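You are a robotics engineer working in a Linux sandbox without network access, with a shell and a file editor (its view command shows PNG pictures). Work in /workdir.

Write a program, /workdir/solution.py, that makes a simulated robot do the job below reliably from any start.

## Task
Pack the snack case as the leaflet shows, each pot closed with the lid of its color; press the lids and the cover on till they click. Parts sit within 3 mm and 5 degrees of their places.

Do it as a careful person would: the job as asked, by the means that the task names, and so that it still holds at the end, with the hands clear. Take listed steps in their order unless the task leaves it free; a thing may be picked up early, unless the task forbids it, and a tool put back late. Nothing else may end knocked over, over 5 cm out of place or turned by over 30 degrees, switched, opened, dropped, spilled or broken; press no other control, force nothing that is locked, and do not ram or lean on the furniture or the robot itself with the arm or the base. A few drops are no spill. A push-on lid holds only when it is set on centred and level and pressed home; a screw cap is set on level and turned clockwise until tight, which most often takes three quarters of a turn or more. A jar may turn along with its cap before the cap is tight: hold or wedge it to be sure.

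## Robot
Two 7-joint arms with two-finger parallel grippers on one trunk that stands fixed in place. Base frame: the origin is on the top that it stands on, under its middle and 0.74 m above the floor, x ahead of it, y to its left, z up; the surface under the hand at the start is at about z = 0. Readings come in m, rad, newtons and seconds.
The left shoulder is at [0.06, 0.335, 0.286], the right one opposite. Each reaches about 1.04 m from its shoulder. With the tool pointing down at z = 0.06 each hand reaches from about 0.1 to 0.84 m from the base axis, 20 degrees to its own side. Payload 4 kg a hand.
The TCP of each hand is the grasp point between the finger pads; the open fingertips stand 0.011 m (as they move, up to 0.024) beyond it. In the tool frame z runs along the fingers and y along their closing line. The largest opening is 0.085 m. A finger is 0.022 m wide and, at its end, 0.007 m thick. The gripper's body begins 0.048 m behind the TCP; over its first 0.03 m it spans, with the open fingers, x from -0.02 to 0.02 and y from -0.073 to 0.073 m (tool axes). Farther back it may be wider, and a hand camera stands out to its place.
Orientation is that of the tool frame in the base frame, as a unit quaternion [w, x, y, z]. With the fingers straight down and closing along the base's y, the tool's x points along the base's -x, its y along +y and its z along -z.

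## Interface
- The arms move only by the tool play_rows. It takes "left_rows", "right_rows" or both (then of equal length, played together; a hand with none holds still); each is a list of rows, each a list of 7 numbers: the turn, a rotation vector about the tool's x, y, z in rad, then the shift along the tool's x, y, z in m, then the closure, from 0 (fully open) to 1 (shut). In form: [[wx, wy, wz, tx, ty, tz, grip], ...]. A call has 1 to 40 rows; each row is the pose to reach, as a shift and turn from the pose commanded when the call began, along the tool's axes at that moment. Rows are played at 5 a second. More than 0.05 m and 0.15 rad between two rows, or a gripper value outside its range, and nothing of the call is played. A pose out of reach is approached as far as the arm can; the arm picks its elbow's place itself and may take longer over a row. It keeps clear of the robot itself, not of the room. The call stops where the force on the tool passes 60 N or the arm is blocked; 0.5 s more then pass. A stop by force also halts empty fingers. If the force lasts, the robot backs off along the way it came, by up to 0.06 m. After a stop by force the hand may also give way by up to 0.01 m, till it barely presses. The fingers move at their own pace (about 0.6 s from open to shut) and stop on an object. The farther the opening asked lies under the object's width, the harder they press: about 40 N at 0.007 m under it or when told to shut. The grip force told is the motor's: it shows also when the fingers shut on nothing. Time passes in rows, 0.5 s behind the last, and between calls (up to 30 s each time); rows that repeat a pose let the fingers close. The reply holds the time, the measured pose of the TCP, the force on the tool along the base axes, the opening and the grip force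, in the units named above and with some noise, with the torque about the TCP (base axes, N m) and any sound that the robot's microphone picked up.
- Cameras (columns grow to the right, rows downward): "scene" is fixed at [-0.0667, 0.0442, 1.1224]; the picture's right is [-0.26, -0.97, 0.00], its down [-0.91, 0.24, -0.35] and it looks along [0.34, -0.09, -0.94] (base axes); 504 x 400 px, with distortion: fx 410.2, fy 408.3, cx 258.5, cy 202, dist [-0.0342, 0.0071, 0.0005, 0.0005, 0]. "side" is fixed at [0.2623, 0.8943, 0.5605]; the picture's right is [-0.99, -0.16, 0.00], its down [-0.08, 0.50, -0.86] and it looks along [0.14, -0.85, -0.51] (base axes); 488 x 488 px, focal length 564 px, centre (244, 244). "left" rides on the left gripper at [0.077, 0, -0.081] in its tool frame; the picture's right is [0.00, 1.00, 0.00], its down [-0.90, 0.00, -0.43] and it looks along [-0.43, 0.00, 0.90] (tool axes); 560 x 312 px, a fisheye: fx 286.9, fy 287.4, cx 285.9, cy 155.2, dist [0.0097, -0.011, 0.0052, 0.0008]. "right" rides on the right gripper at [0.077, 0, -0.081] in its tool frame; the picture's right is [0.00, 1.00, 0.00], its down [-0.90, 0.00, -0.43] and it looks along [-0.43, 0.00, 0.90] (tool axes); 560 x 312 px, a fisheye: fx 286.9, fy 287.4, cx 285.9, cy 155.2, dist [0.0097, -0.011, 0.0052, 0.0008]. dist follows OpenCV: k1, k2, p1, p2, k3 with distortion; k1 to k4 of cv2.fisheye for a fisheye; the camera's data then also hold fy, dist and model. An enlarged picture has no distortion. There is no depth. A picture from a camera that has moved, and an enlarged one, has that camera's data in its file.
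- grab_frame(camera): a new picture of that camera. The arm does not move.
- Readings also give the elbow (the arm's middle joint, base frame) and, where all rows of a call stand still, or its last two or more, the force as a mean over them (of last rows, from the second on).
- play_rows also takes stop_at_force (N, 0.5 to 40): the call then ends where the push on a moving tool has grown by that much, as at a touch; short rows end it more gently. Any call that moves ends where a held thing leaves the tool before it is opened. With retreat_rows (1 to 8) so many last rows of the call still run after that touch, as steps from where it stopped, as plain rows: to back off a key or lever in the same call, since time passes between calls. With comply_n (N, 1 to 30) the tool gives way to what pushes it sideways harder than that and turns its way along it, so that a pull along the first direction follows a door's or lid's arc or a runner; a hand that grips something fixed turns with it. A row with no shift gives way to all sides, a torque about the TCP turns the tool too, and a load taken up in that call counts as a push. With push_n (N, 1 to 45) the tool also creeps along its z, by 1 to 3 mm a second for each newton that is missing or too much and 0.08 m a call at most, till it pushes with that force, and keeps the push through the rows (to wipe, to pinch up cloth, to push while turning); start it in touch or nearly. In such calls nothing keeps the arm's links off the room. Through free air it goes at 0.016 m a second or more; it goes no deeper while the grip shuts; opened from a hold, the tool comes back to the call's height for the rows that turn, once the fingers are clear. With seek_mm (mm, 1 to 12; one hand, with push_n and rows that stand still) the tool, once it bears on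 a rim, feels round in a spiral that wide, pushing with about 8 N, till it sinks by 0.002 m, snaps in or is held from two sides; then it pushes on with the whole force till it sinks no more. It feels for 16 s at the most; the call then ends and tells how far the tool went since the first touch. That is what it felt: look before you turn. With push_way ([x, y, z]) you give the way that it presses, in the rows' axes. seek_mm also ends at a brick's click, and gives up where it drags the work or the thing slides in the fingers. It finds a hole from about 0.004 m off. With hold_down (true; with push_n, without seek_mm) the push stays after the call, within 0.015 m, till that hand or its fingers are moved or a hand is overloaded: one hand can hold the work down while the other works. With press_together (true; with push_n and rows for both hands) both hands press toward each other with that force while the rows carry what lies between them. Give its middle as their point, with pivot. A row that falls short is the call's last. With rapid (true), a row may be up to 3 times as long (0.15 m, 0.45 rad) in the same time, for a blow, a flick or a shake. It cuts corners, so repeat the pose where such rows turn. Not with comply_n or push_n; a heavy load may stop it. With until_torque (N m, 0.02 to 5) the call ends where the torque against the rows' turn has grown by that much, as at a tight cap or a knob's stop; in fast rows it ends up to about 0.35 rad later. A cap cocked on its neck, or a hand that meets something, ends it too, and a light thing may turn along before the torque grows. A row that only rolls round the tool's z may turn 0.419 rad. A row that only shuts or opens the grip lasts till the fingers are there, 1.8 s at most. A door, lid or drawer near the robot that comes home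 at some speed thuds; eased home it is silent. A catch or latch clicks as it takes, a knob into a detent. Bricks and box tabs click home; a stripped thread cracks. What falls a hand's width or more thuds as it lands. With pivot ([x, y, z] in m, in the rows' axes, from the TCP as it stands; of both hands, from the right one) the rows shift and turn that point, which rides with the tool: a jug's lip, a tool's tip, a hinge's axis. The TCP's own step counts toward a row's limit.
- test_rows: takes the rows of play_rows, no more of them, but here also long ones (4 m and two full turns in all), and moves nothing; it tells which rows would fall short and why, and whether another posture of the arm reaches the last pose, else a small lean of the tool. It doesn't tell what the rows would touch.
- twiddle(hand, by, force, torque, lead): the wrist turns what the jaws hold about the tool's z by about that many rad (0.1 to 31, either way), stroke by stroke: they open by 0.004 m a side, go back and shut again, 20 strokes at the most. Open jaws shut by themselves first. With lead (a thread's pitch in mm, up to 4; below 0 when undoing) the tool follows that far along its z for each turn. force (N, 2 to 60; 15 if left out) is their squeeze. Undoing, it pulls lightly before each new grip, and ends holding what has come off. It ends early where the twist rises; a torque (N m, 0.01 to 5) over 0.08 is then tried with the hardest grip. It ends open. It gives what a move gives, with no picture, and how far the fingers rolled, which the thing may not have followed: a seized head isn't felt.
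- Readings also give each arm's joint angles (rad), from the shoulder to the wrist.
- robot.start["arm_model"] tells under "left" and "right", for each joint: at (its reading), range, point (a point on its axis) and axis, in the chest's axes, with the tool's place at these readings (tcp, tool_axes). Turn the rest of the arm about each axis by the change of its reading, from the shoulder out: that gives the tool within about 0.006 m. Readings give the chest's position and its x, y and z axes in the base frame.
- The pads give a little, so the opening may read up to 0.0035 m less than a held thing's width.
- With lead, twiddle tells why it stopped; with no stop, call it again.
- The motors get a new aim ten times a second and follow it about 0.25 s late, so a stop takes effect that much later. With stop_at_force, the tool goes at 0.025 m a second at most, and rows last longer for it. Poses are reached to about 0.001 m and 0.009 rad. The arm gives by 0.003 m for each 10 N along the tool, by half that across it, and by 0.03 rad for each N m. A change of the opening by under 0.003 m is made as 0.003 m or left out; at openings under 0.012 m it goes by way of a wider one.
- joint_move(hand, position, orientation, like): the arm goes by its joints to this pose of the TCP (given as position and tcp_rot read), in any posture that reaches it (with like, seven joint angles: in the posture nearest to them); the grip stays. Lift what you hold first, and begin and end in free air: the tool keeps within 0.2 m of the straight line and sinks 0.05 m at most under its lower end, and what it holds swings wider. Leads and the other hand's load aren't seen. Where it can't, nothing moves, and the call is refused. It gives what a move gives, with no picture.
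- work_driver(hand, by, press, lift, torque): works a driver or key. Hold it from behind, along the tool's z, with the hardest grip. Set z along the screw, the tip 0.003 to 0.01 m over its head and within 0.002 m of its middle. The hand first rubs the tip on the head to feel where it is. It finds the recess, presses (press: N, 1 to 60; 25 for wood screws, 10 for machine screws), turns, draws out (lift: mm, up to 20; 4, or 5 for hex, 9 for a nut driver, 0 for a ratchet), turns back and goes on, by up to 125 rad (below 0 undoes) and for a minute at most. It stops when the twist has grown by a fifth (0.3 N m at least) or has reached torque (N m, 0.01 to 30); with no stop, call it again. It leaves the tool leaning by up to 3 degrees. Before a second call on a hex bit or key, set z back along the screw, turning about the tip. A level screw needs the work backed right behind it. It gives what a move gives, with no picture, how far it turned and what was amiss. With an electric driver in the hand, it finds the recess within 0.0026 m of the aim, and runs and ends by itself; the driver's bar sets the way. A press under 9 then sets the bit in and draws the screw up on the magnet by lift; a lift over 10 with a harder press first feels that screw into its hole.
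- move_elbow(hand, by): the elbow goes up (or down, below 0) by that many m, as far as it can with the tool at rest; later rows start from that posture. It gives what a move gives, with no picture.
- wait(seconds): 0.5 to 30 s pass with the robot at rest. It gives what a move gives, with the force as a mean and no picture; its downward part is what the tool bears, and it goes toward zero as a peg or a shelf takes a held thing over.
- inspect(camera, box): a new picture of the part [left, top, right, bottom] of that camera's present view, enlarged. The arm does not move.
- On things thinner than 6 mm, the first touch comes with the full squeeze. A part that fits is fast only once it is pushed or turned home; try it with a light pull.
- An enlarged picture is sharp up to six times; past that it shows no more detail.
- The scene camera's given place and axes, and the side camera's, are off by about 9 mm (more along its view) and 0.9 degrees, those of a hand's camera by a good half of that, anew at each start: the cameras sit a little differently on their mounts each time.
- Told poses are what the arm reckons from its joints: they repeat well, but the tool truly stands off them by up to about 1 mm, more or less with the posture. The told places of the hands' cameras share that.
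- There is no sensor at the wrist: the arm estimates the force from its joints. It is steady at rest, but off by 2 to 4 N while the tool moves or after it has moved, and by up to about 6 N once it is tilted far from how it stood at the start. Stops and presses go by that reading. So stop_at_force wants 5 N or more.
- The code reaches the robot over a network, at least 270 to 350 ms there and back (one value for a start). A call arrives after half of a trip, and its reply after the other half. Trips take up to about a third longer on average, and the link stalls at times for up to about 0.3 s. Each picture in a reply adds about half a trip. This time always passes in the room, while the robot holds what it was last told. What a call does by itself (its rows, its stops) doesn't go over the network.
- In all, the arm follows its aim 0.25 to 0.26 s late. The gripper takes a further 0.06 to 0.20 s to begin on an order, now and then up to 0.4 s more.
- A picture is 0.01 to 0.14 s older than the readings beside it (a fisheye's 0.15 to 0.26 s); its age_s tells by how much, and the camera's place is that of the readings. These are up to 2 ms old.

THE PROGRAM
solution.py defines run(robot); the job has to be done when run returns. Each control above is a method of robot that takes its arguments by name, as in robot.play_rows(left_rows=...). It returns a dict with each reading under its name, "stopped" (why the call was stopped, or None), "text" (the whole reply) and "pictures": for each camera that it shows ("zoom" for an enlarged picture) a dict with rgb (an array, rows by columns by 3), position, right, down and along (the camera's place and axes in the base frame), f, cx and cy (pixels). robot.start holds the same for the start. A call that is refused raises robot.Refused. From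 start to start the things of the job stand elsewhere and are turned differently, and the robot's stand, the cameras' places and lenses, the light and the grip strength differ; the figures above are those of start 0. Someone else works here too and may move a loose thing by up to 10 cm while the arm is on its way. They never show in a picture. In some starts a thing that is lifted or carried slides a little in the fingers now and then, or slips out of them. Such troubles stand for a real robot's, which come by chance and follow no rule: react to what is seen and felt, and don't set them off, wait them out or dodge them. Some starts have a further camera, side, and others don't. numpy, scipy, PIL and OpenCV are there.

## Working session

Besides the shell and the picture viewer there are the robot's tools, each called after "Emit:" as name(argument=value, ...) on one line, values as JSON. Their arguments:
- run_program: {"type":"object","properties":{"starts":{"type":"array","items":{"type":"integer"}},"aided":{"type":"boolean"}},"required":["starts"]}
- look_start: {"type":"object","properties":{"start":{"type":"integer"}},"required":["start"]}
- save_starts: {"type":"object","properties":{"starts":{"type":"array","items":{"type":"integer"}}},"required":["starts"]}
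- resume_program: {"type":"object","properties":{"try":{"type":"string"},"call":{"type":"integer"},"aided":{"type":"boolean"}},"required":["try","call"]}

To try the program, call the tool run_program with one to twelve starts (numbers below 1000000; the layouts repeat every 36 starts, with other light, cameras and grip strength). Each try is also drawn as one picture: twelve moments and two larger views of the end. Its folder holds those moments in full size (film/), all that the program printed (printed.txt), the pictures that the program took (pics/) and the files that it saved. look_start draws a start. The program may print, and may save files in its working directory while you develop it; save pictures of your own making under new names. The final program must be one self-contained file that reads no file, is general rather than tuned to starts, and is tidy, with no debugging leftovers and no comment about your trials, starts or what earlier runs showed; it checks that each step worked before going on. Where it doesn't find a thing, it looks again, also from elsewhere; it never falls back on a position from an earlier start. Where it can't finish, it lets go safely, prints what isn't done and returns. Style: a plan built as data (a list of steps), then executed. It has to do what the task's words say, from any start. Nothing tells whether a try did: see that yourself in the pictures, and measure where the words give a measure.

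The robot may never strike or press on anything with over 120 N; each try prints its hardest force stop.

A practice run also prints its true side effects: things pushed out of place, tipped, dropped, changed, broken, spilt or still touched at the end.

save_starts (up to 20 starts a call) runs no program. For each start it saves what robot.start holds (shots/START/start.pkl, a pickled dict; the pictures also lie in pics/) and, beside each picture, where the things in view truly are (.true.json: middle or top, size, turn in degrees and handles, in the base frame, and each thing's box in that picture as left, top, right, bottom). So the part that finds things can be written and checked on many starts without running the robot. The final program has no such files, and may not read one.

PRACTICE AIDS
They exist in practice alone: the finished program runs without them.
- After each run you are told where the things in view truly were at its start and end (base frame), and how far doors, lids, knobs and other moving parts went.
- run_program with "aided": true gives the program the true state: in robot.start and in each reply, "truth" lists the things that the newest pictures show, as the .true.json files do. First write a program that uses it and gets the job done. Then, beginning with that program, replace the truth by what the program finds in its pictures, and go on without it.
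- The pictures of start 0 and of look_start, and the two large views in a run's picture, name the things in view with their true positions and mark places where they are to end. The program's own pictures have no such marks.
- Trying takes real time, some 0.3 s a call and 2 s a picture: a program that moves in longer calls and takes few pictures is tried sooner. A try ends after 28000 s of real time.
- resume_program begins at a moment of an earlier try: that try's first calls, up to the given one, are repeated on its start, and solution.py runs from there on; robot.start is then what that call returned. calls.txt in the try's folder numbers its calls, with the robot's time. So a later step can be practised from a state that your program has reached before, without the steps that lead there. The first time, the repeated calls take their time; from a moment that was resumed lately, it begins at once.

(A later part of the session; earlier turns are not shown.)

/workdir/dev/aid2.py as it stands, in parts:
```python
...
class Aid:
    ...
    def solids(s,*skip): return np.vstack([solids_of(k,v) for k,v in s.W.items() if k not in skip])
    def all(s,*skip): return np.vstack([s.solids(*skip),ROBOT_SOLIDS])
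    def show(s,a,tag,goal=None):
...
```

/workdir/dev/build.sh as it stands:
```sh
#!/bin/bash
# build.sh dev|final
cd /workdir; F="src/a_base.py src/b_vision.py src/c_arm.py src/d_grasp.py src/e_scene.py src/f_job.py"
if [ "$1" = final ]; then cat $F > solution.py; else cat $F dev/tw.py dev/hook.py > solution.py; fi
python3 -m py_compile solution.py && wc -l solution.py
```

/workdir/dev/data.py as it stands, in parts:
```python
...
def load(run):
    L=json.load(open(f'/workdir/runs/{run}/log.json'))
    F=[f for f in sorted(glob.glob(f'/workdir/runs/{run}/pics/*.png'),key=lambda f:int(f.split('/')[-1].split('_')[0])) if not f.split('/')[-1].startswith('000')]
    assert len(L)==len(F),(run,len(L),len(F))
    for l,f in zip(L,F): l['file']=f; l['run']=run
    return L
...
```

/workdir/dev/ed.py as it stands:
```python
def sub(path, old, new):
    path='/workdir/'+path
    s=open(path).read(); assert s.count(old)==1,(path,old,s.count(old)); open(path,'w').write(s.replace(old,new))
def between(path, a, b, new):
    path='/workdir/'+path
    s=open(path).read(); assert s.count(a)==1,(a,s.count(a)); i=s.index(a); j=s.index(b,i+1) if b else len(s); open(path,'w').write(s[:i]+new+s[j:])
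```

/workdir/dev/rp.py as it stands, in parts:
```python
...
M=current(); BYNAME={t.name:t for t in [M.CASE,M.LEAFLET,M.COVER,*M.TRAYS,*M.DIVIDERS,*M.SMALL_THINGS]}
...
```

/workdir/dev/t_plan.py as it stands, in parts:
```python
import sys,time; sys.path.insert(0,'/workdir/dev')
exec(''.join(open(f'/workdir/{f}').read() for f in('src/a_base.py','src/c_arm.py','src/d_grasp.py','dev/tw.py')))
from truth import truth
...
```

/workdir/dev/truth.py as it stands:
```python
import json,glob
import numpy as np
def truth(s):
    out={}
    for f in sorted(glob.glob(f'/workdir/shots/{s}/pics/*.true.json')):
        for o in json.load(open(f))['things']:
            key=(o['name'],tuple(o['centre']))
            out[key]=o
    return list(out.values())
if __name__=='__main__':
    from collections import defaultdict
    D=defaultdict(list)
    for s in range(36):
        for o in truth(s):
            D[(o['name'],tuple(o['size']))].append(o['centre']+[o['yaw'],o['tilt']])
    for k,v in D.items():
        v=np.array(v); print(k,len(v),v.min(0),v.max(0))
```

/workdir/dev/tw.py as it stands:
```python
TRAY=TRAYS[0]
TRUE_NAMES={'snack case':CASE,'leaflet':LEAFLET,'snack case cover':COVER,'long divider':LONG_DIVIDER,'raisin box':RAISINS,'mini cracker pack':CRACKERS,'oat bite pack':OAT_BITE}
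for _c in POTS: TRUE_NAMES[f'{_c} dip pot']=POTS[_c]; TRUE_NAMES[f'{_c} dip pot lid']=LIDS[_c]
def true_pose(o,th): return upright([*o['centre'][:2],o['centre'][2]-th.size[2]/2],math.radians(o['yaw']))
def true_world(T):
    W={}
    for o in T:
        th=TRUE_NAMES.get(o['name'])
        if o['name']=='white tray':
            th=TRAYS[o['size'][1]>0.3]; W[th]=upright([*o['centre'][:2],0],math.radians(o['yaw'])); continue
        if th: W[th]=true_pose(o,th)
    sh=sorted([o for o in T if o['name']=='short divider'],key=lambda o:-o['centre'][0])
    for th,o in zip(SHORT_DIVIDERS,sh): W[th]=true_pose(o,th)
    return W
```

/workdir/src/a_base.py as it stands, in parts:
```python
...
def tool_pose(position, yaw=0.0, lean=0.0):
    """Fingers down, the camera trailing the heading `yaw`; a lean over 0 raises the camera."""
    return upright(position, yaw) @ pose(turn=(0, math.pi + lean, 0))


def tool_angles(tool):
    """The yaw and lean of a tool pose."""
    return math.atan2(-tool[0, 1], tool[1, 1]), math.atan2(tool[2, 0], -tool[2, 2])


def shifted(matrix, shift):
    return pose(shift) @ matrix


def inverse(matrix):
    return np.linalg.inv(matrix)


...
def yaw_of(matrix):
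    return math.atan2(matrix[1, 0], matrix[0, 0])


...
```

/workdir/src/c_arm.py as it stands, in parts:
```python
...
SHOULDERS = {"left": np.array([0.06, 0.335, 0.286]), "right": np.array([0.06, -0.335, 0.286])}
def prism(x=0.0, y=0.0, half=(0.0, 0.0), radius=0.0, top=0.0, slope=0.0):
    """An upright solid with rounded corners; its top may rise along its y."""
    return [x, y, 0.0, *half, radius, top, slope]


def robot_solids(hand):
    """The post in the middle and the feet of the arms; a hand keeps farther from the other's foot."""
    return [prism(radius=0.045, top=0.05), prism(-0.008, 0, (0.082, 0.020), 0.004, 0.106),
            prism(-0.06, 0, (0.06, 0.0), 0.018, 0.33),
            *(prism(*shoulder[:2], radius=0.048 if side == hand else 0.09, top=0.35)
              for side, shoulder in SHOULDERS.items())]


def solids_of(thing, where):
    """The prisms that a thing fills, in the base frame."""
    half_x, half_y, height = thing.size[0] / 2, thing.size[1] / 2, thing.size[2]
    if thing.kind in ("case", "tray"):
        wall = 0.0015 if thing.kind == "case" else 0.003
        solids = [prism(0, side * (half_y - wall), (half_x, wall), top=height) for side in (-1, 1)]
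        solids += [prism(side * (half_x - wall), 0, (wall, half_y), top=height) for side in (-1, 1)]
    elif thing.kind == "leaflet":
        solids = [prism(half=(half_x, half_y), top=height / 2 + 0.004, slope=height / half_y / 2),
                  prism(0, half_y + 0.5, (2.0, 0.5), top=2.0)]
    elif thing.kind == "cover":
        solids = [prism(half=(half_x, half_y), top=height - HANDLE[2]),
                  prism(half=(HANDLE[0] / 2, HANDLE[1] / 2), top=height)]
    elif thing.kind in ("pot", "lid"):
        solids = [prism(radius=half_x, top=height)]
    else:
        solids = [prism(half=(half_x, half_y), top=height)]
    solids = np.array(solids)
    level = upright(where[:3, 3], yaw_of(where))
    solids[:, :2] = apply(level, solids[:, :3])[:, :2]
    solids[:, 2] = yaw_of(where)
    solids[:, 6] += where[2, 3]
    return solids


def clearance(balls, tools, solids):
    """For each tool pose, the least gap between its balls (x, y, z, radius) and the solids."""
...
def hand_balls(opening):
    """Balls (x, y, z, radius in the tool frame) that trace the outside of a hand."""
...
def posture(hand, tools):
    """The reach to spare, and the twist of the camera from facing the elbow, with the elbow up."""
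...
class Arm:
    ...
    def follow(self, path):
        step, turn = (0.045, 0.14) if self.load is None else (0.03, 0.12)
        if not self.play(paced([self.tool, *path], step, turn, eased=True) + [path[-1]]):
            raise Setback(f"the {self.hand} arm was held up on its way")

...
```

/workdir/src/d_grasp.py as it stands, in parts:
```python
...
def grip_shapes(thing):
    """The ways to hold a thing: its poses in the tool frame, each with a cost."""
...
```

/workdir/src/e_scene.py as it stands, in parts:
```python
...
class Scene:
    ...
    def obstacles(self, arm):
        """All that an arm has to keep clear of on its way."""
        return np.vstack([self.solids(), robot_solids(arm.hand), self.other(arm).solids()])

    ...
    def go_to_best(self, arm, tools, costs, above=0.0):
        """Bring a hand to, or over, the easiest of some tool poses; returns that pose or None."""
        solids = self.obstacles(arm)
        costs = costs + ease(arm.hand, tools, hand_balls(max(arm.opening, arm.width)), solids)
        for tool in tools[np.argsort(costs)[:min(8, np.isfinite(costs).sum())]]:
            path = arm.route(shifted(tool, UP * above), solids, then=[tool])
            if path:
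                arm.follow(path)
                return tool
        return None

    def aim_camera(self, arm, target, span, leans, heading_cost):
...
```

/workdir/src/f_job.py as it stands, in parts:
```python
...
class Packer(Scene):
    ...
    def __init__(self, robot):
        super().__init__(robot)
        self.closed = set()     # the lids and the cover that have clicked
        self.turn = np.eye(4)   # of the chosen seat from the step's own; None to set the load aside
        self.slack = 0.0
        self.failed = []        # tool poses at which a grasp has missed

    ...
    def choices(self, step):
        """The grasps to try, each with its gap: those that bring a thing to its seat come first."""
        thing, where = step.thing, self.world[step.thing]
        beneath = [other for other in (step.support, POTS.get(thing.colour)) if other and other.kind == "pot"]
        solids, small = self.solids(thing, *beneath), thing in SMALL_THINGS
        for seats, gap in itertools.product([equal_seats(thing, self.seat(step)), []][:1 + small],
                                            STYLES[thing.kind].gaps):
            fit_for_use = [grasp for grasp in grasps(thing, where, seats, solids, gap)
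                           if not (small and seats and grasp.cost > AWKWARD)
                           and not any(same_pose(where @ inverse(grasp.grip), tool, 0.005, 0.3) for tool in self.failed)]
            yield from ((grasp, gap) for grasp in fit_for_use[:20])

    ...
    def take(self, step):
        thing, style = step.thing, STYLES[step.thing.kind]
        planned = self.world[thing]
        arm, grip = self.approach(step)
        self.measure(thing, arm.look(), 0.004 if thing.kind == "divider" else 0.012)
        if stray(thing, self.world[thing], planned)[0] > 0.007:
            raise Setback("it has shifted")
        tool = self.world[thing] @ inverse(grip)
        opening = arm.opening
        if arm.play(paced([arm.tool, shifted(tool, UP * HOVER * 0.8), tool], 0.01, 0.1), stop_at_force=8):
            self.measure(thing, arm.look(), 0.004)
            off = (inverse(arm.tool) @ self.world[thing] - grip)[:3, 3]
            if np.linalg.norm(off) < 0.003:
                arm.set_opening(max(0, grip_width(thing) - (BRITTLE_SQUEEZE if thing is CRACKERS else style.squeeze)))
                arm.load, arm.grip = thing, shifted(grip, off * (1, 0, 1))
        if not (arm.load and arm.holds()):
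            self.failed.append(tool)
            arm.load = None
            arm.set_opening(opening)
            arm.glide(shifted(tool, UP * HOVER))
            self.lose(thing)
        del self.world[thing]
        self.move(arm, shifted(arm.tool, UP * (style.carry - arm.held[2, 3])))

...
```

View /workdir/dev/view/m.png

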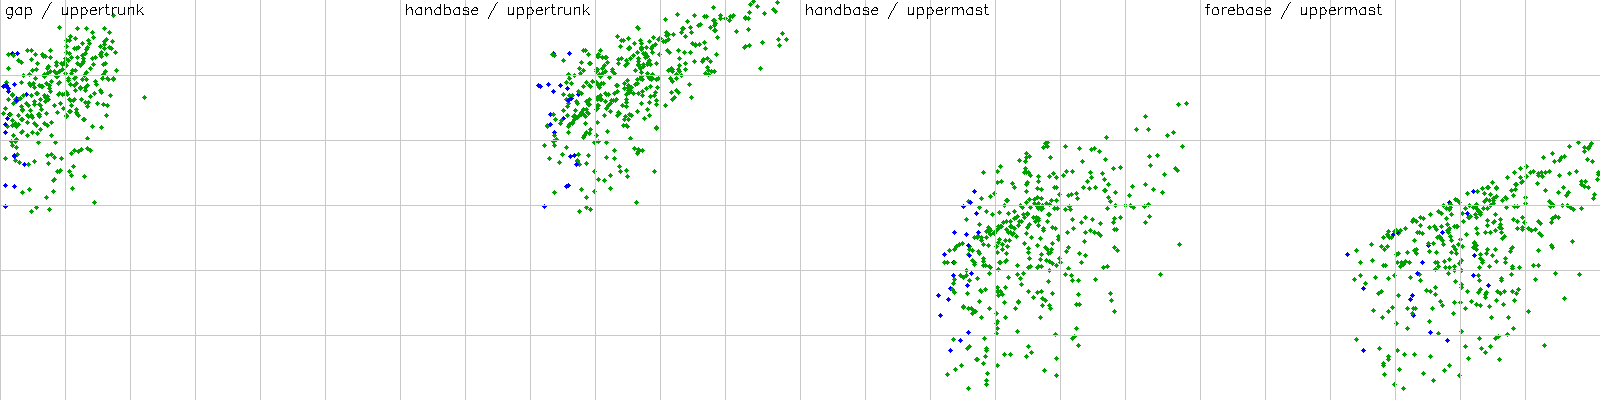

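```bash
cd /workdir/dev && cat > /tmp/e.py <<'E'
from ed import *
B,C,D,E_,F='src/b_vision.py','src/c_arm.py','src/d_grasp.py','src/e_scene.py','src/f_job.py'
between(C,'def robot_solids(hand):','def solids_of','''# The post in the middle, and the feet of the arms with the margin that the robot keeps from them.
ROBOT_SOLIDS = [prism(radius=0.045, top=0.05), prism(-0.008, 0, (0.082, 0.020), 0.004, 0.106),
                prism(-0.06, 0, (0.06, 0.0), 0.018, 0.33),
                *(prism(*shoulder[:2], radius=0.068, top=0.35) for shoulder in SHOULDERS.values())]


''')
sub(D,'robot_solids(hand)','ROBOT_SOLIDS')
sub(E_,'robot_solids(arm.hand)','ROBOT_SOLIDS')
sub(F,'''            if path:
                arm.follow(path)
                self.turn = None''','''            if path:
                self.tried.append(tool)
                arm.follow(path)
                self.tried.pop()
                self.turn = None''')
sub(F,"self.failed = []        # tool poses at which a grasp has missed","self.tried = []         # tool poses at which a grasp has come to nothing")
sub(F,"for tool in self.failed)]","for tool in self.tried)]")
sub(F,"self.failed.append(tool)","self.tried.append(tool)")
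E
PYTHONPATH=. python3 /tmp/e.py && ./build.sh dev && cat > /tmp/q.py <<'E'
import sys; sys.path.insert(0,'/workdir/dev')
from rp import *
print(1000*M.clearance(M.hand_balls(0.057),[M.tool_pose((0.145,0.4245,z),-0.78,0.35) for z in(0.025,0.1)],M.ROBOT_SOLIDS))
E
OMP_NUM_THREADS=1 python3 /tmp/q.py; OMP_NUM_THREADS=1 python3 t_plan.py | grep -E 'NONE|ASIDE|/ 8|g2|lid [3-9]'
```

```text
1713 solution.py
[-11.4 -11.4]
 2 blue lid 3.7 g4  r    / 8 red lid 2.9 g4  r-0.2/ 3 cracker pack 2.7 g4  l    /16 8s
 3 yellow lid 5.8 g4 ASIDE r+0.5/ 4 cracker pack 4.9 g4  r+0.2/18 8s
 6 red lid 4.9 g4  l-0.5/ 4 cracker pack 5.1 g4  r-0.4/18 5s
 9 blue lid 3.1 g4  r-0.2/ 3 cracker pack 2.8 g4  r    /13 7s
14 oat bite pac 4.1 g4 ASIDE r+0.5/12 7s
17 blue pot 3.0 g4  r-0.4/14 yellow lid 4.2 g4  r+0.3/ 4 red lid 2.6 g4  l-0.2/ 3 raisin box 2.8 g4  r    /13 5s
25 cracker pack   NONE    8s
32 blue lid 3.3 g4  r-0.2/ 3 cracker pack 2.7 g4  l    /13 raisin box 3.2 g4  l    /13 9s
34 yellow lid 4.0 g4  l-0.4/ 4 raisin box 2.9 g4  r+0.2/15 6s
```

```bash
cd /workdir/dev && cat > /tmp/q.py <<'E'
import sys; sys.path.insert(0,'/workdir/dev')
from rp import *
from truth import truth
np.set_printoptions(precision=3)
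W=M.true_world(truth(25)); w=W[M.CRACKERS]; print(w[:3,3],M.yaw_of(w))
for hand in M.SHOULDERS:
  for g,c in M.grip_shapes(M.CRACKERS):
    T=w@M.inverse(g)
    if abs(M.inverse(g)[2,3]-0.034)>0.0035: continue
    sp,tw=M.posture(hand,[T,M.shifted(T,M.UP*0.075)]); gap=M.clearance(M.hand_balls(0.05),[T],M.ROBOT_SOLIDS)[0]
    if gap>-0.012 and sp.min()>-0.04: print(hand,np.array(M.tool_angles(T)),sp,tw,'%.3f'%gap)
print(pickle.load(open('/workdir/shots/25/start.pkl','rb'))['arm_model']['right'])
E
OMP_NUM_THREADS=1 python3 /tmp/q.py | cut -c1-900
```

```text
[0.058 0.22  0.   ] -1.6406094968746698
left [-1.641  0.35 ] [-0.016  0.006] [0.001 6.269] -0.012
left [-1.641  0.35 ] [-0.016  0.008] [6.283 6.268] -0.012
left [-1.641  0.52 ] [0.032 0.046] [6.281 6.273] -0.006
left [-1.641  0.52 ] [0.032 0.047] [6.281 6.273] -0.006
left [ 1.501 -0.35 ] [-0.016  0.006] [3.143 3.127] 0.024
left [ 1.501 -0.35 ] [-0.016  0.008] [3.141 3.127] 0.024
left [ 1.501 -0.52 ] [0.032 0.046] [3.139 3.132] -0.006
left [ 1.501 -0.52 ] [0.032 0.047] [3.139 3.132] -0.006
right [-1.641  0.35 ] [-0.019  0.03 ] [2.874 2.973] -0.012
right [-1.641  0.35 ] [-0.017  0.032] [2.882 2.975] -0.012
right [ 1.501 -0.17 ] [0.066 0.11 ] [6.178 6.186] 0.003
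right [ 1.501 -0.17 ] [0.067 0.112] [6.179 6.186] 0.003
right [ 1.501 -0.17 ] [0.069 0.114] [6.179 6.186] 0.003
right [ 1.501 -0.35 ] [-0.019  0.03 ] [6.016 6.114] 0.024
right [ 1.501 -0.35 ] [-0.017  0.032] [6.023 6.116] 0.024
{'at': [-0.10472, 0.30927, -0.73862, 1.44391, 0.20769, 1.46695, 2.50996], 'range': [[-3.05433, 3.05433], [-2.19911, 2.19911], [-3.05433, 3.05433], [0.03491, 2.53073], [-3.05433, 3.05433], [-2.04204, 2.04204], [-3.05433, 3.05433]], 'point': [[0.06, -0.33, -0.1283], [0.0594, -0.3353, 0.0], [0.1224, -0.3484, 0.2004], [0.1825, -0.3499, 0.4021], [0.3463, -0.2224, 0.3821], [0.4313, -0.1601, 0.3712], [0.4313, -0.1599, 0.2037]], 'axis': [[0.0, 0.0, 1.0], [0.1045, 0.9945, 0.0], [-0.3027, 0.0318, -0.9526], [-0.5606, 0.8023, 0.2049], [-0.8029, -0.5872, 0.1027], [-0.5903, 0.8072, -0.0001], [-0.0009, -0.0005, 1.0]], 'slides': [False, False, False, False, False, False, False], 'tcp': [0.4314, -0.1598, 0.0617], 'tool_axes': [[-1.0, 0.0001, -0.0009], [0.0001, 1.0, 0.0005], [0.0009, 0.0005, -1.0]]}
```

```bash
cd /workdir/dev && sed -i 's/^LEANS = .*/LEANS = np.radians(np.arange(-35, 50, 5))/' ../src/d_grasp.py && ./build.sh dev && OMP_NUM_THREADS=1 python3 t_plan.py | grep -E 'NONE|ASIDE|/ 8|g2|lid [3-9]'
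```

```text
1713 solution.py
 2 blue lid 3.7 g4  r    / 8 red lid 2.5 g4  r-0.1/ 2 cracker pack 2.7 g4  l    /16 15s
 3 yellow lid 5.5 g4  r+0.4/ 4 cracker pack 4.5 g4  r+0.1/17 14s
 6 red lid 4.7 g4  l-0.4/ 4 cracker pack 4.8 g4  r-0.3/18 10s
14 oat bite pac 4.0 g4 ASIDE r+0.4/12 13s
17 blue pot 3.0 g4  r-0.3/14 yellow lid 3.6 g4  l+0.3/ 4 red lid 2.6 g4  l-0.2/ 3 9s
25 cracker pack 3.3 g4 ASIDE l-0.4/ 7 14s
32 blue lid 3.3 g4  r-0.2/ 3 cracker pack 2.7 g4  l    /13 raisin box 3.2 g4  l    /13 15s
34 yellow lid 4.0 g4  l-0.3/ 4 raisin box 2.7 g4  r+0.1/14 10s
```

Emit:
run_program(starts=[1,2,3,5,6,8,9,14,17,25,32,34], aided=true)

```text
start 1: the program ran to its end; ended at 1408 s after 709 calls; force stops 0; side effects: none; picture: runs/025_start1/film.png
truly, at the start (base frame, m): snack case middle [0.361, -0.099, 0.028], turned -92.0 degrees; long divider middle [0.298, -0.404, 0.03], turned -90.0 degrees; short divider middle [0.258, -0.404, 0.03], turned -90.0 degrees; short divider middle [0.218, -0.403, 0.03], turned -90.0 degrees; red dip pot middle [0.36, 0.223, 0.023], turned -89.0 degrees; yellow dip pot middle [0.361, 0.138, 0.023], turned -89.0 degrees; blue dip pot middle [0.321, 0.299, 0.023], turned -6.0 degrees; raisin box middle [0.448, 0.194, 0.016], turned -113.0 degrees; mini cracker pack middle [0.449, 0.28, 0.02], turned 148.0 degrees; oat bite pack middle [0.171, 0.111, 0.01], turned 52.0 degrees; red dip pot lid middle [0.218, 0.032, 0.006], turned 153.0 degrees; yellow dip pot lid middle [0.269, 0.155, 0.011], turned 109.0 degrees; blue dip pot lid middle [0.225, -0.157, 0.006], turned -70.0 degrees; snack case cover middle [0.407, -0.404, 0.02], turned -90.0 degrees; white tray middle [0.343, -0.404, 0.012], turned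 -90.0 degrees; white tray middle [0.36, 0.223, 0.006], turned -89.0 degrees
truly, at the end (base frame, m): snack case middle [0.361, -0.099, 0.028], turned -92.0 degrees; long divider middle [0.362, -0.1, 0.027], turned -93.0 degrees; short divider middle [0.363, -0.06, 0.027], turned -2.0 degrees; short divider middle [0.36, -0.14, 0.027], turned 178.0 degrees; red dip pot middle [0.265, 0.057, 0.02], turned -18.0 degrees; yellow dip pot middle [0.321, -0.098, 0.024], turned 178.0 degrees; blue dip pot middle [0.398, -0.182, 0.024], turned -55.0 degrees; raisin box middle [0.448, 0.194, 0.016], turned -113.0 degrees; mini cracker pack middle [0.449, 0.28, 0.02], turned 148.0 degrees; oat bite pack middle [0.171, 0.111, 0.01], turned 52.0 degrees; red dip pot lid middle [0.218, 0.032, 0.006], turned 153.0 degrees; yellow dip pot lid middle [0.269, 0.155, 0.011], turned 109.0 degrees; blue dip pot lid middle [0.225, -0.157, 0.006], turned -70.0 degrees; snack case cover middle [0.406, -0.404, 0.02], turned -90.0 degrees; white tray middle [0.342, -0.404, 0.012], turned -90.0 degrees
Stopped: the red pot would not go into its place.
 real 1572

start 2: the program ran to its end; ended at 608 s after 351 calls; force stops 0; side effects: none; picture: runs/025_start2/film.png
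truly, at the start (base frame, m): snack case middle [0.355, -0.04, 0.028], turned -90.0 degrees; long divider middle [0.295, -0.346, 0.03], turned -96.0 degrees; short divider middle [0.255, -0.342, 0.03], turned -96.0 degrees; short divider middle [0.215, -0.338, 0.03], turned -96.0 degrees; red dip pot middle [0.331, 0.25, 0.023], turned -91.0 degrees; yellow dip pot middle [0.213, -0.019, 0.018], turned -82.0 degrees; blue dip pot middle [0.376, 0.333, 0.023], turned -132.0 degrees; raisin box middle [0.496, 0.022, 0.011], turned 81.0 degrees; mini cracker pack middle [0.503, 0.338, 0.015], turned -62.0 degrees; oat bite pack middle [0.603, 0.43, 0.01], turned -32.0 degrees; red dip pot lid middle [0.166, 0.271, 0.006], turned 122.0 degrees; yellow dip pot lid middle [0.41, 0.241, 0.011], turned 158.0 degrees; blue dip pot lid middle [0.22, 0.141, 0.011], turned 131.0 degrees; snack case cover middle [0.403, -0.357, 0.02], turned -96.0 degrees; leaflet middle [0.64, -0.062, 0.133], turned -89.0 degrees; white tray middle [0.331, 0.25, 0.006], turned -91.0 degrees
truly, at the end (base frame, m): snack case middle [0.355, -0.04, 0.028], turned -90.0 degrees; long divider middle [0.355, -0.04, 0.027], turned -90.0 degrees; short divider middle [0.356, 0.001, 0.027], turned 0.0 degrees; short divider middle [0.355, -0.08, 0.027], turned -180.0 degrees; red dip pot middle [0.394, 0.04, 0.024], turned -46.0 degrees; yellow dip pot middle [0.313, -0.039, 0.024], turned -127.0 degrees; blue dip pot middle [0.395, -0.121, 0.024], turned 77.0 degrees; raisin box middle [0.496, 0.022, 0.011], turned 81.0 degrees; mini cracker pack middle [0.393, -0.039, 0.021], turned -90.0 degrees; oat bite pack middle [0.314, -0.122, 0.016], turned -90.0 degrees; red dip pot lid middle [0.394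, 0.04, 0.041], turned 62.0 degrees; yellow dip pot lid middle [0.313, -0.039, 0.041], turned 98.0 degrees; blue dip pot lid middle [0.395, -0.121, 0.041], turned -18.0 degrees; snack case cover middle [0.403, -0.357, 0.02], turned -96.0 degrees; white tray middle [0.339, -0.35, 0.012], turned -96.0 degrees
Stopped: the cracker pack would not go into its place.
 real 927

start 3: the program ran to its end; ended at 416 s after 242 calls; force stops 0; side effects: none; picture: runs/025_start3/film.png
truly, at the start (base frame, m): snack case middle [0.355, -0.04, 0.028], turned -90.0 degrees; long divider middle [0.303, -0.329, 0.03], turned -87.0 degrees; short divider middle [0.263, -0.332, 0.03], turned -87.0 degrees; short divider middle [0.223, -0.334, 0.03], turned -87.0 degrees; red dip pot middle [0.365, 0.25, 0.023], turned -88.0 degrees; yellow dip pot middle [0.102, 0.14, 0.018], turned 2.0 degrees; blue dip pot middle [0.362, 0.335, 0.023], turned -88.0 degrees; raisin box middle [0.48, 0.206, 0.016], turned 101.0 degrees; mini cracker pack middle [0.23, -0.004, 0.015], turned 96.0 degrees; oat bite pack middle [0.483, 0.438, 0.01], turned 158.0 degrees; red dip pot lid middle [0.336, 0.438, 0.006], turned 22.0 degrees; yellow dip pot lid middle [0.254, 0.356, 0.011], turned -136.0 degrees; blue dip pot lid middle [0.334, 0.174, 0.011], turned 127.0 degrees; snack case cover middle [0.411, -0.323, 0.02], turned -87.0 degrees; leaflet middle [0.641, -0.079, 0.133], turned -91.0 degrees; white tray middle [0.365, 0.25, 0.006], turned -88.0 degrees
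truly, at the end (base frame, m): snack case middle [0.355, -0.04, 0.028], turned -90.0 degrees; long divider middle [0.356, -0.04, 0.027], turned -90.0 degrees; short divider middle [0.355, 0.0, 0.027], turned 0.0 degrees; short divider middle [0.356, -0.08, 0.027], turned 0.0 degrees; red dip pot middle [0.395, 0.041, 0.024], turned -58.0 degrees; yellow dip pot middle [0.315, -0.04, 0.024], turned 77.0 degrees; blue dip pot middle [0.396, -0.12, 0.024], turned 122.0 degrees; raisin box middle [0.48, 0.206, 0.016], turned 101.0 degrees; mini cracker pack middle [0.23, -0.004, 0.015], turned 96.0 degrees; oat bite pack middle [0.483, 0.438, 0.01], turned 158.0 degrees; red dip pot lid middle [0.336, 0.438, 0.006], turned 22.0 degrees; yellow dip pot lid middle [0.254, 0.356, 0.011], turned -136.0 degrees; blue dip pot lid middle [0.396, -0.12, 0.041], turned 53.0 degrees; snack case cover middle [0.412, -0.323, 0.02], turned -87.0 degrees; white tray middle [0.348, -0.327, 0.012], turned -87.0 degrees
Stopped: the yellow lid would not go into its place.
 real 650

start 5: the program ran to its end; ended at 844 s after 503 calls; force stops 0; side effects: none; picture: runs/025_start5/film.png
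truly, at the start (base frame, m): snack case middle [0.334, 0.006, 0.028], turned -95.0 degrees; long divider middle [0.3, -0.299, 0.03], turned -93.0 degrees; short divider middle [0.26, -0.297, 0.03], turned -93.0 degrees; short divider middle [0.22, -0.295, 0.03], turned -93.0 degrees; red dip pot middle [0.345, 0.305, 0.023], turned -90.0 degrees; yellow dip pot middle [0.616, 0.274, 0.018], turned 58.0 degrees; blue dip pot middle [0.251, 0.321, 0.023], turned 95.0 degrees; raisin box middle [0.53, 0.249, 0.011], turned -8.0 degrees; mini cracker pack middle [0.449, 0.406, 0.02], turned -136.0 degrees; oat bite pack middle [0.365, 0.199, 0.015], turned -81.0 degrees; red dip pot lid middle [0.16, 0.275, 0.006], turned -106.0 degrees; yellow dip pot lid middle [0.087, 0.105, 0.006], turned 23.0 degrees; blue dip pot lid middle [0.17, 0.11, 0.006], turned -12.0 degrees; snack case cover middle [0.409, -0.304, 0.02], turned -93.0 degrees; leaflet middle [0.638, -0.002, 0.133], turned -88.0 degrees; white tray middle [0.345, 0.305, 0.006], turned -90.0 degrees
truly, at the end (base frame, m): snack case middle [0.335, 0.006, 0.028], turned -95.0 degrees; long divider middle [0.335, 0.006, 0.027], turned -95.0 degrees; short divider middle [0.331, -0.034, 0.027], turned -5.0 degrees; short divider middle [0.338, 0.046, 0.027], turned -5.0 degrees; red dip pot middle [0.383, 0.084, 0.024], turned -153.0 degrees; yellow dip pot middle [0.296, 0.01, 0.024], turned -37.0 degrees; blue dip pot middle [0.369, -0.077, 0.024], turned -31.0 degrees; raisin box middle [0.301, 0.09, 0.017], turned -95.0 degrees; mini cracker pack middle [0.375, 0.004, 0.021], turned -95.0 degrees; oat bite pack middle [0.285, -0.071, 0.016], turned -95.0 degrees; red dip pot lid middle [0.383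, 0.084, 0.041], turned -170.0 degrees; yellow dip pot lid middle [0.296, 0.01, 0.041], turned -178.0 degrees; blue dip pot lid middle [0.369, -0.077, 0.041], turned -152.0 degrees; snack case cover middle [0.335, 0.006, 0.063], turned -95.0 degrees
 real 1274

start 6: the program ran to its end; ended at 764 s after 431 calls; force stops 0; side effects: none; picture: runs/025_start6/film.png
truly, at the start (base frame, m): snack case middle [0.348, -0.017, 0.028], turned -91.0 degrees; long divider middle [0.306, -0.305, 0.03], turned -88.0 degrees; short divider middle [0.266, -0.306, 0.03], turned -88.0 degrees; short divider middle [0.226, -0.307, 0.03], turned -88.0 degrees; red dip pot middle [0.346, 0.303, 0.023], turned -90.0 degrees; yellow dip pot middle [0.145, 0.231, 0.018], turned 178.0 degrees; blue dip pot middle [0.345, 0.388, 0.023], turned -90.0 degrees; raisin box middle [0.573, 0.292, 0.011], turned 112.0 degrees; mini cracker pack middle [0.068, 0.223, 0.015], turned 70.0 degrees; oat bite pack middle [0.46, 0.517, 0.01], turned -137.0 degrees; red dip pot lid middle [0.141, 0.427, 0.006], turned 2.0 degrees; yellow dip pot lid middle [0.445, 0.379, 0.011], turned -33.0 degrees; blue dip pot lid middle [0.147, -0.095, 0.006], turned -53.0 degrees; snack case cover middle [0.415, -0.302, 0.02], turned -88.0 degrees; white tray middle [0.346, 0.303, 0.006], turned -90.0 degrees; leaflet middle [0.635, 0.01, 0.133], turned -90.0 degrees
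truly, at the end (base frame, m): snack case middle [0.348, -0.017, 0.028], turned -91.0 degrees; long divider middle [0.348, -0.017, 0.027], turned -91.0 degrees; short divider middle [0.347, -0.057, 0.027], turned 179.0 degrees; short divider middle [0.349, 0.023, 0.027], turned 178.0 degrees; red dip pot middle [0.39, 0.062, 0.024], turned -61.0 degrees; yellow dip pot middle [0.306, -0.015, 0.024], turned 146.0 degrees; blue dip pot middle [0.385, -0.098, 0.024], turned 88.0 degrees; raisin box middle [0.309, 0.064, 0.017], turned -92.0 degrees; mini cracker pack middle [0.388, -0.017, 0.021], turned -92.0 degrees; oat bite pack middle [0.304, -0.097, 0.016], turned -92.0 degrees; red dip pot lid middle [0.39, 0.062, 0.041], turned -180.0 degrees; yellow dip pot lid middle [0.306, -0.015, 0.041], turned -80.0 degrees; blue dip pot lid middle [0.385, -0.098, 0.041], turned -115.0 degrees; snack case cover middle [0.348, -0.017, 0.063], turned -92.0 degrees
 real 1118

start 8: the program ran to its end; ended at 575 s after 355 calls; force stops 0; side effects: none; picture: runs/025_start8/film.png
truly, at the start (base frame, m): snack case middle [0.324, -0.007, 0.028], turned -96.0 degrees; long divider middle [0.248, -0.306, 0.03], turned -96.0 degrees; short divider middle [0.208, -0.302, 0.03], turned -96.0 degrees; short divider middle [0.169, -0.298, 0.03], turned -96.0 degrees; red dip pot middle [0.295, 0.305, 0.023], turned -90.0 degrees; yellow dip pot middle [0.123, -0.053, 0.018], turned -63.0 degrees; blue dip pot middle [0.206, 0.346, 0.023], turned 36.0 degrees; raisin box middle [0.498, 0.325, 0.011], turned -72.0 degrees; mini cracker pack middle [-0.048, 0.108, 0.015], turned -164.0 degrees; oat bite pack middle [0.576, 0.268, 0.01], turned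 -115.0 degrees; red dip pot lid middle [0.49, 0.433, 0.006], turned -72.0 degrees; yellow dip pot lid middle [0.164, 0.091, 0.006], turned 152.0 degrees; blue dip pot lid middle [0.199, 0.249, 0.011], turned -97.0 degrees; snack case cover middle [0.357, -0.318, 0.02], turned -96.0 degrees; leaflet middle [0.593, -0.018, 0.133], turned -89.0 degrees; white tray middle [0.295, 0.305, 0.006], turned -90.0 degrees
truly, at the end (base frame, m): snack case middle [0.324, -0.007, 0.028], turned -96.0 degrees; long divider middle [0.323, -0.007, 0.027], turned -96.0 degrees; short divider middle [0.328, 0.033, 0.027], turned -6.0 degrees; short divider middle [0.319, -0.046, 0.027], turned -6.0 degrees; red dip pot middle [0.371, 0.072, 0.024], turned -21.0 degrees; yellow dip pot middle [0.284, -0.002, 0.024], turned -25.0 degrees; blue dip pot middle [0.355, -0.091, 0.024], turned -165.0 degrees; raisin box middle [0.498, 0.325, 0.011], turned -72.0 degrees; mini cracker pack middle [-0.048, 0.108, 0.015], turned -164.0 degrees; oat bite pack middle [0.275, -0.084, 0.016], turned -96.0 degrees; red dip pot lid middle [0.371, 0.072, 0.041], turned -123.0 degrees; yellow dip pot lid middle [0.284, -0.002, 0.041], turned 116.0 degrees; blue dip pot lid middle [0.355, -0.091, 0.041], turned -58.0 degrees; snack case cover middle [0.356, -0.318, 0.02], turned -96.0 degrees; white tray middle [0.293, -0.311, 0.012], turned -96.0 degrees
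Stopped: the cracker pack would not go into its place.
 real 884

start 9: the program ran to its end; ended at 697 s after 379 calls; force stops 1, the hardest at 62 N; side effects: none; picture: runs/025_start9/film.png
truly, at the start (base frame, m): snack case middle [0.343, 0.011, 0.028], turned -90.0 degrees; long divider middle [0.308, -0.29, 0.03], turned -87.0 degrees; short divider middle [0.268, -0.292, 0.03], turned -87.0 degrees; short divider middle [0.228, -0.294, 0.03], turned -87.0 degrees; red dip pot middle [0.345, 0.305, 0.023], turned -90.0 degrees; yellow dip pot middle [0.376, 0.398, 0.023], turned -170.0 degrees; blue dip pot middle [0.502, 0.504, 0.018], turned -146.0 degrees; raisin box middle [0.181, 0.083, 0.011], turned -19.0 degrees; mini cracker pack middle [0.132, 0.179, 0.015], turned 82.0 degrees; oat bite pack middle [0.374, 0.502, 0.01], turned -53.0 degrees; red dip pot lid middle [0.541, 0.393, 0.006], turned 77.0 degrees; yellow dip pot lid middle [0.26, 0.305, 0.011], turned 90.0 degrees; blue dip pot lid middle [0.169, 0.293, 0.006], turned 53.0 degrees; snack case cover middle [0.417, -0.284, 0.02], turned -87.0 degrees; leaflet middle [0.64, 0.012, 0.133], turned -90.0 degrees; white tray middle [0.345, 0.305, 0.006], turned -90.0 degrees
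truly, at the end (base frame, m): snack case middle [0.343, 0.011, 0.028], turned -90.0 degrees; long divider middle [0.343, 0.01, 0.027], turned -90.0 degrees; short divider middle [0.343, -0.03, 0.027], turned 180.0 degrees; short divider middle [0.343, 0.051, 0.027], turned 180.0 degrees; red dip pot middle [0.384, 0.091, 0.024], turned -60.0 degrees; yellow dip pot middle [0.302, 0.009, 0.024], turned -68.0 degrees; blue dip pot middle [0.382, -0.071, 0.024], turned 168.0 degrees; raisin box middle [0.181, 0.083, 0.011], turned -19.0 degrees; mini cracker pack middle [0.132, 0.179, 0.015], turned 82.0 degrees; oat bite pack middle [0.374, 0.502, 0.01], turned -53.0 degrees; red dip pot lid middle [0.541, 0.393, 0.006], turned 77.0 degrees; yellow dip pot lid middle [0.26, 0.305, 0.011], turned 90.0 degrees; blue dip pot lid middle [0.383, -0.07, 0.048], turned 69.0 degrees; snack case cover middle [0.417, -0.284, 0.02], turned -87.0 degrees
Stopped: the blue lid would not go into its place.
 real 995

start 14: the program ran to its end; ended at 851 s after 493 calls; force stops 0; side effects: none; picture: runs/025_start14/film.png
truly, at the start (base frame, m): snack case middle [0.325, -0.028, 0.028], turned -90.0 degrees; long divider middle [0.248, -0.337, 0.03], turned -86.0 degrees; short divider middle [0.208, -0.34, 0.03], turned -86.0 degrees; short divider middle [0.168, -0.343, 0.03], turned -86.0 degrees; red dip pot middle [0.295, 0.255, 0.023], turned -90.0 degrees; yellow dip pot middle [0.236, 0.165, 0.023], turned -153.0 degrees; blue dip pot middle [0.212, 0.258, 0.023], turned 73.0 degrees; raisin box middle [0.407, 0.17, 0.016], turned -89.0 degrees; mini cracker pack middle [0.366, 0.271, 0.02], turned 5.0 degrees; oat bite pack middle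 [0.184, 0.346, 0.015], turned 106.0 degrees; red dip pot lid middle [0.461, 0.365, 0.006], turned -15.0 degrees; yellow dip pot lid middle [0.121, 0.061, 0.006], turned -100.0 degrees; blue dip pot lid middle [0.357, 0.46, 0.006], turned -74.0 degrees; snack case cover middle [0.357, -0.33, 0.02], turned -86.0 degrees; leaflet middle [0.587, -0.055, 0.133], turned -92.0 degrees; white tray middle [0.295, 0.255, 0.006], turned -90.0 degrees
truly, at the end (base frame, m): snack case middle [0.325, -0.028, 0.028], turned -90.0 degrees; long divider middle [0.324, -0.028, 0.027], turned -90.0 degrees; short divider middle [0.325, 0.012, 0.027], turned 0.0 degrees; short divider middle [0.325, -0.068, 0.027], turned 0.0 degrees; red dip pot middle [0.364, 0.052, 0.024], turned 135.0 degrees; yellow dip pot middle [0.284, -0.03, 0.024], turned -78.0 degrees; blue dip pot middle [0.365, -0.107, 0.024], turned -16.0 degrees; raisin box middle [0.284, 0.052, 0.017], turned -90.0 degrees; mini cracker pack middle [0.365, -0.028, 0.021], turned -90.0 degrees; oat bite pack middle [0.284, -0.108, 0.016], turned -89.0 degrees; red dip pot lid middle [0.364, 0.052, 0.041], turned 121.0 degrees; yellow dip pot lid middle [0.284, -0.03, 0.041], turned -55.0 degrees; blue dip pot lid middle [0.365, -0.107, 0.041], turned -89.0 degrees; snack case cover middle [0.325, -0.028, 0.063], turned -90.0 degrees; white tray middle [0.293, -0.334, 0.012], turned -86.0 degrees
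 real 1257

start 17: the program ran to its end; ended at 537 s after 306 calls; force stops 0; side effects: none; picture: runs/025_start17/film.png
truly, at the start (base frame, m): snack case middle [0.317, -0.042, 0.028], turned -101.0 degrees; long divider middle [0.261, -0.347, 0.03], turned -90.0 degrees; short divider middle [0.221, -0.347, 0.03], turned -90.0 degrees; short divider middle [0.181, -0.347, 0.03], turned -90.0 degrees; red dip pot middle [0.295, 0.255, 0.023], turned -90.0 degrees; yellow dip pot middle [0.21, 0.236, 0.023], turned -108.0 degrees; blue dip pot middle [0.106, 0.243, 0.018], turned -37.0 degrees; raisin box middle [0.211, 0.358, 0.016], turned -67.0 degrees; mini cracker pack middle [0.513, 0.396, 0.015], turned -87.0 degrees; oat bite pack middle [0.407, 0.315, 0.015], turned 70.0 degrees; red dip pot lid middle [0.232, 0.444, 0.006], turned 111.0 degrees; yellow dip pot lid middle [0.094, 0.015, 0.006], turned 131.0 degrees; blue dip pot lid middle [0.073, 0.15, 0.006], turned -18.0 degrees; snack case cover middle [0.37, -0.347, 0.02], turned -90.0 degrees; leaflet middle [0.58, -0.022, 0.133], turned -89.0 degrees; white tray middle [0.306, -0.347, 0.012], turned -90.0 degrees
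truly, at the end (base frame, m): snack case middle [0.316, -0.042, 0.028], turned -101.0 degrees; long divider middle [0.316, -0.041, 0.027], turned -101.0 degrees; short divider middle [0.309, -0.081, 0.027], turned 169.0 degrees; short divider middle [0.323, -0.002, 0.027], turned 169.0 degrees; red dip pot middle [0.371, 0.03, 0.024], turned -55.0 degrees; yellow dip pot middle [0.276, -0.035, 0.024], turned -163.0 degrees; blue dip pot middle [0.337, -0.128, 0.024], turned 117.0 degrees; raisin box middle [0.211, 0.358, 0.016], turned -67.0 degrees; mini cracker pack middle [0.513, 0.396, 0.015], turned -87.0 degrees; oat bite pack middle [0.407, 0.315, 0.015], turned 70.0 degrees; red dip pot lid middle [0.232, 0.444, 0.006], turned 111.0 degrees; yellow dip pot lid middle [0.094, 0.015, 0.006], turned 131.0 degrees; blue dip pot lid middle [0.337, -0.128, 0.041], turned 16.0 degrees; snack case cover middle [0.37, -0.347, 0.02], turned -90.0 degrees; white tray middle [0.306, -0.347, 0.012], turned -90.0 degrees
Stopped: the yellow lid would not go into its place.
 real 776

start 25: the program ran to its end; ended at 567 s after 316 calls; force stops 0; side effects: none; picture: runs/025_start25/film.png
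truly, at the start (base frame, m): snack case middle [0.366, -0.104, 0.028], turned -85.0 degrees; long divider middle [0.298, -0.403, 0.03], turned -86.0 degrees; short divider middle [0.258, -0.406, 0.03], turned -86.0 degrees; short divider middle [0.218, -0.408, 0.03], turned -86.0 degrees; red dip pot middle [0.345, 0.205, 0.023], turned -90.0 degrees; yellow dip pot middle [0.127, 0.148, 0.018], turned 123.0 degrees; blue dip pot middle [0.44, 0.195, 0.023], turned 34.0 degrees; raisin box middle [0.2, -0.15, 0.011], turned 120.0 degrees; mini cracker pack middle [0.058, 0.22, 0.015], turned -94.0 degrees; oat bite pack middle [0.319, 0.293, 0.015], turned -155.0 degrees; red dip pot lid middle [0.32, 0.426, 0.006], turned -160.0 degrees; yellow dip pot lid middle [0.194, -0.01, 0.006], turned 154.0 degrees; blue dip pot lid middle [0.597, 0.251, 0.006], turned -23.0 degrees; snack case cover middle [0.407, -0.396, 0.02], turned -86.0 degrees; white tray middle [0.345, 0.205, 0.006], turned -90.0 degrees; leaflet middle [0.641, -0.086, 0.133], turned -91.0 degrees
truly, at the end (base frame, m): snack case middle [0.366, -0.104, 0.028], turned -85.0 degrees; long divider middle [0.366, -0.104, 0.027], turned -85.0 degrees; short divider middle [0.363, -0.064, 0.027], turned 5.0 degrees; short divider middle [0.37, -0.144, 0.027], turned 5.0 degrees; red dip pot middle [0.398, -0.018, 0.024], turned 80.0 degrees; yellow dip pot middle [0.326, -0.106, 0.024], turned 83.0 degrees; blue dip pot middle [0.413, -0.179, 0.024], turned -6.0 degrees; raisin box middle [0.2, -0.15, 0.011], turned 120.0 degrees; mini cracker pack middle [0.058, 0.22, 0.015], turned -94.0 degrees; oat bite pack middle [0.319, 0.293, 0.015], turned -155.0 degrees; red dip pot lid middle [0.398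, -0.018, 0.041], turned -84.0 degrees; yellow dip pot lid middle [0.326, -0.106, 0.041], turned -21.0 degrees; blue dip pot lid middle [0.413, -0.179, 0.041], turned 178.0 degrees; snack case cover middle [0.407, -0.396, 0.02], turned -86.0 degrees; white tray middle [0.343, -0.4, 0.012], turned -86.0 degrees
Stopped: the oat bite pack would not go into its place.
 real 860

start 32: the program ran to its end; ended at 570 s after 259 calls; force stops 0; side effects: none; picture: runs/025_start32/film.png
truly, at the start (base frame, m): snack case middle [0.328, -0.096, 0.028], turned -91.0 degrees; long divider middle [0.305, -0.403, 0.03], turned -95.0 degrees; short divider middle [0.265, -0.4, 0.03], turned -95.0 degrees; short divider middle [0.225, -0.396, 0.03], turned -95.0 degrees; red dip pot middle [0.345, 0.205, 0.023], turned -90.0 degrees; yellow dip pot middle [0.345, 0.12, 0.023], turned -90.0 degrees; blue dip pot middle [0.096, 0.033, 0.018], turned -167.0 degrees; raisin box middle [0.504, 0.062, 0.011], turned -97.0 degrees; mini cracker pack middle [0.356, 0.406, 0.015], turned -33.0 degrees; oat bite pack middle [0.271, 0.118, 0.015], turned 136.0 degrees; red dip pot lid middle [0.567, 0.182, 0.006], turned -44.0 degrees; yellow dip pot lid middle [0.418, 0.105, 0.011], turned -136.0 degrees; blue dip pot lid middle [0.079, 0.225, 0.006], turned -78.0 degrees; snack case cover middle [0.413, -0.412, 0.02], turned -95.0 degrees; white tray middle [0.345, 0.205, 0.006], turned -90.0 degrees; leaflet middle [0.635, -0.09, 0.133], turned -90.0 degrees
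truly, at the end (base frame, m): snack case middle [0.328, -0.097, 0.028], turned -91.0 degrees; long divider middle [0.328, -0.097, 0.027], turned 89.0 degrees; short divider middle [0.328, -0.057, 0.027], turned -1.0 degrees; short divider middle [0.327, -0.137, 0.027], turned 179.0 degrees; red dip pot middle [0.345, 0.205, 0.023], turned -90.0 degrees; yellow dip pot middle [0.345, 0.12, 0.023], turned -90.0 degrees; blue dip pot middle [0.096, 0.033, 0.018], turned -167.0 degrees; raisin box middle [0.504, 0.062, 0.011], turned -97.0 degrees; mini cracker pack middle [0.356, 0.406, 0.015], turned -33.0 degrees; oat bite pack middle [0.271, 0.118, 0.015], turned 136.0 degrees; red dip pot lid middle [0.567, 0.182, 0.006], turned -44.0 degrees; yellow dip pot lid middle [0.418, 0.105, 0.011], turned -136.0 degrees; blue dip pot lid middle [0.079, 0.225, 0.006], turned -78.0 degrees; snack case cover middle [0.413, -0.412, 0.02], turned -95.0 degrees; white tray middle [0.349, -0.407, 0.012], turned -95.0 degrees
Stopped: the blue pot would not go into its place.
 real 698

start 34: the program ran to its end; ended at 16 s after 9 calls; force stops 2, the hardest at 70 N; side effects: none; picture: runs/025_start34/film.png
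truly, at the start (base frame, m): snack case middle [0.372, 0.117, 0.028], turned -96.0 degrees; long divider middle [0.299, -0.208, 0.03], turned -83.0 degrees; short divider middle [0.259, -0.212, 0.03], turned -83.0 degrees; short divider middle [0.219, -0.217, 0.03], turned -83.0 degrees; red dip pot middle [0.345, 0.405, 0.023], turned -90.0 degrees; yellow dip pot middle [0.532, 0.576, 0.018], turned 158.0 degrees; blue dip pot middle [0.421, 0.37, 0.023], turned -115.0 degrees; raisin box middle [0.228, 0.373, 0.016], turned 90.0 degrees; mini cracker pack middle [0.314, 0.302, 0.02], turned 79.0 degrees; oat bite pack middle [0.388, 0.295, 0.015], turned -154.0 degrees; red dip pot lid middle [0.265, 0.616, 0.006], turned 47.0 degrees; yellow dip pot lid middle [0.144, 0.454, 0.006], turned 91.0 degrees; blue dip pot lid middle [0.148, 0.243, 0.006], turned 177.0 degrees; snack case cover middle [0.407, -0.195, 0.02], turned -83.0 degrees; white tray middle [0.343, -0.202, 0.012], turned -83.0 degrees; leaflet middle [0.639, 0.124, 0.133], turned -92.0 degrees
truly, at the end (base frame, m): snack case middle [0.372, 0.117, 0.028], turned -96.0 degrees; long divider middle [0.299, -0.208, 0.03], turned -83.0 degrees; short divider middle [0.259, -0.212, 0.03], turned -83.0 degrees; short divider middle [0.219, -0.217, 0.03], turned -83.0 degrees; red dip pot middle [0.345, 0.405, 0.023], turned -90.0 degrees; yellow dip pot middle [0.532, 0.576, 0.018], turned 158.0 degrees; blue dip pot middle [0.421, 0.37, 0.023], turned -115.0 degrees; raisin box middle [0.228, 0.373, 0.016], turned 90.0 degrees; mini cracker pack middle [0.314, 0.302, 0.02], turned 79.0 degrees; oat bite pack middle [0.388, 0.295, 0.015], turned -154.0 degrees; red dip pot lid middle [0.265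, 0.616, 0.006], turned 47.0 degrees; yellow dip pot lid middle [0.144, 0.454, 0.006], turned 91.0 degrees; blue dip pot lid middle [0.148, 0.243, 0.006], turned 177.0 degrees; snack case cover middle [0.407, -0.195, 0.02], turned -83.0 degrees; white tray middle [0.345, 0.405, 0.006], turned -90.0 degrees
Stopped: the right arm was held up on its way.
 real 16
```

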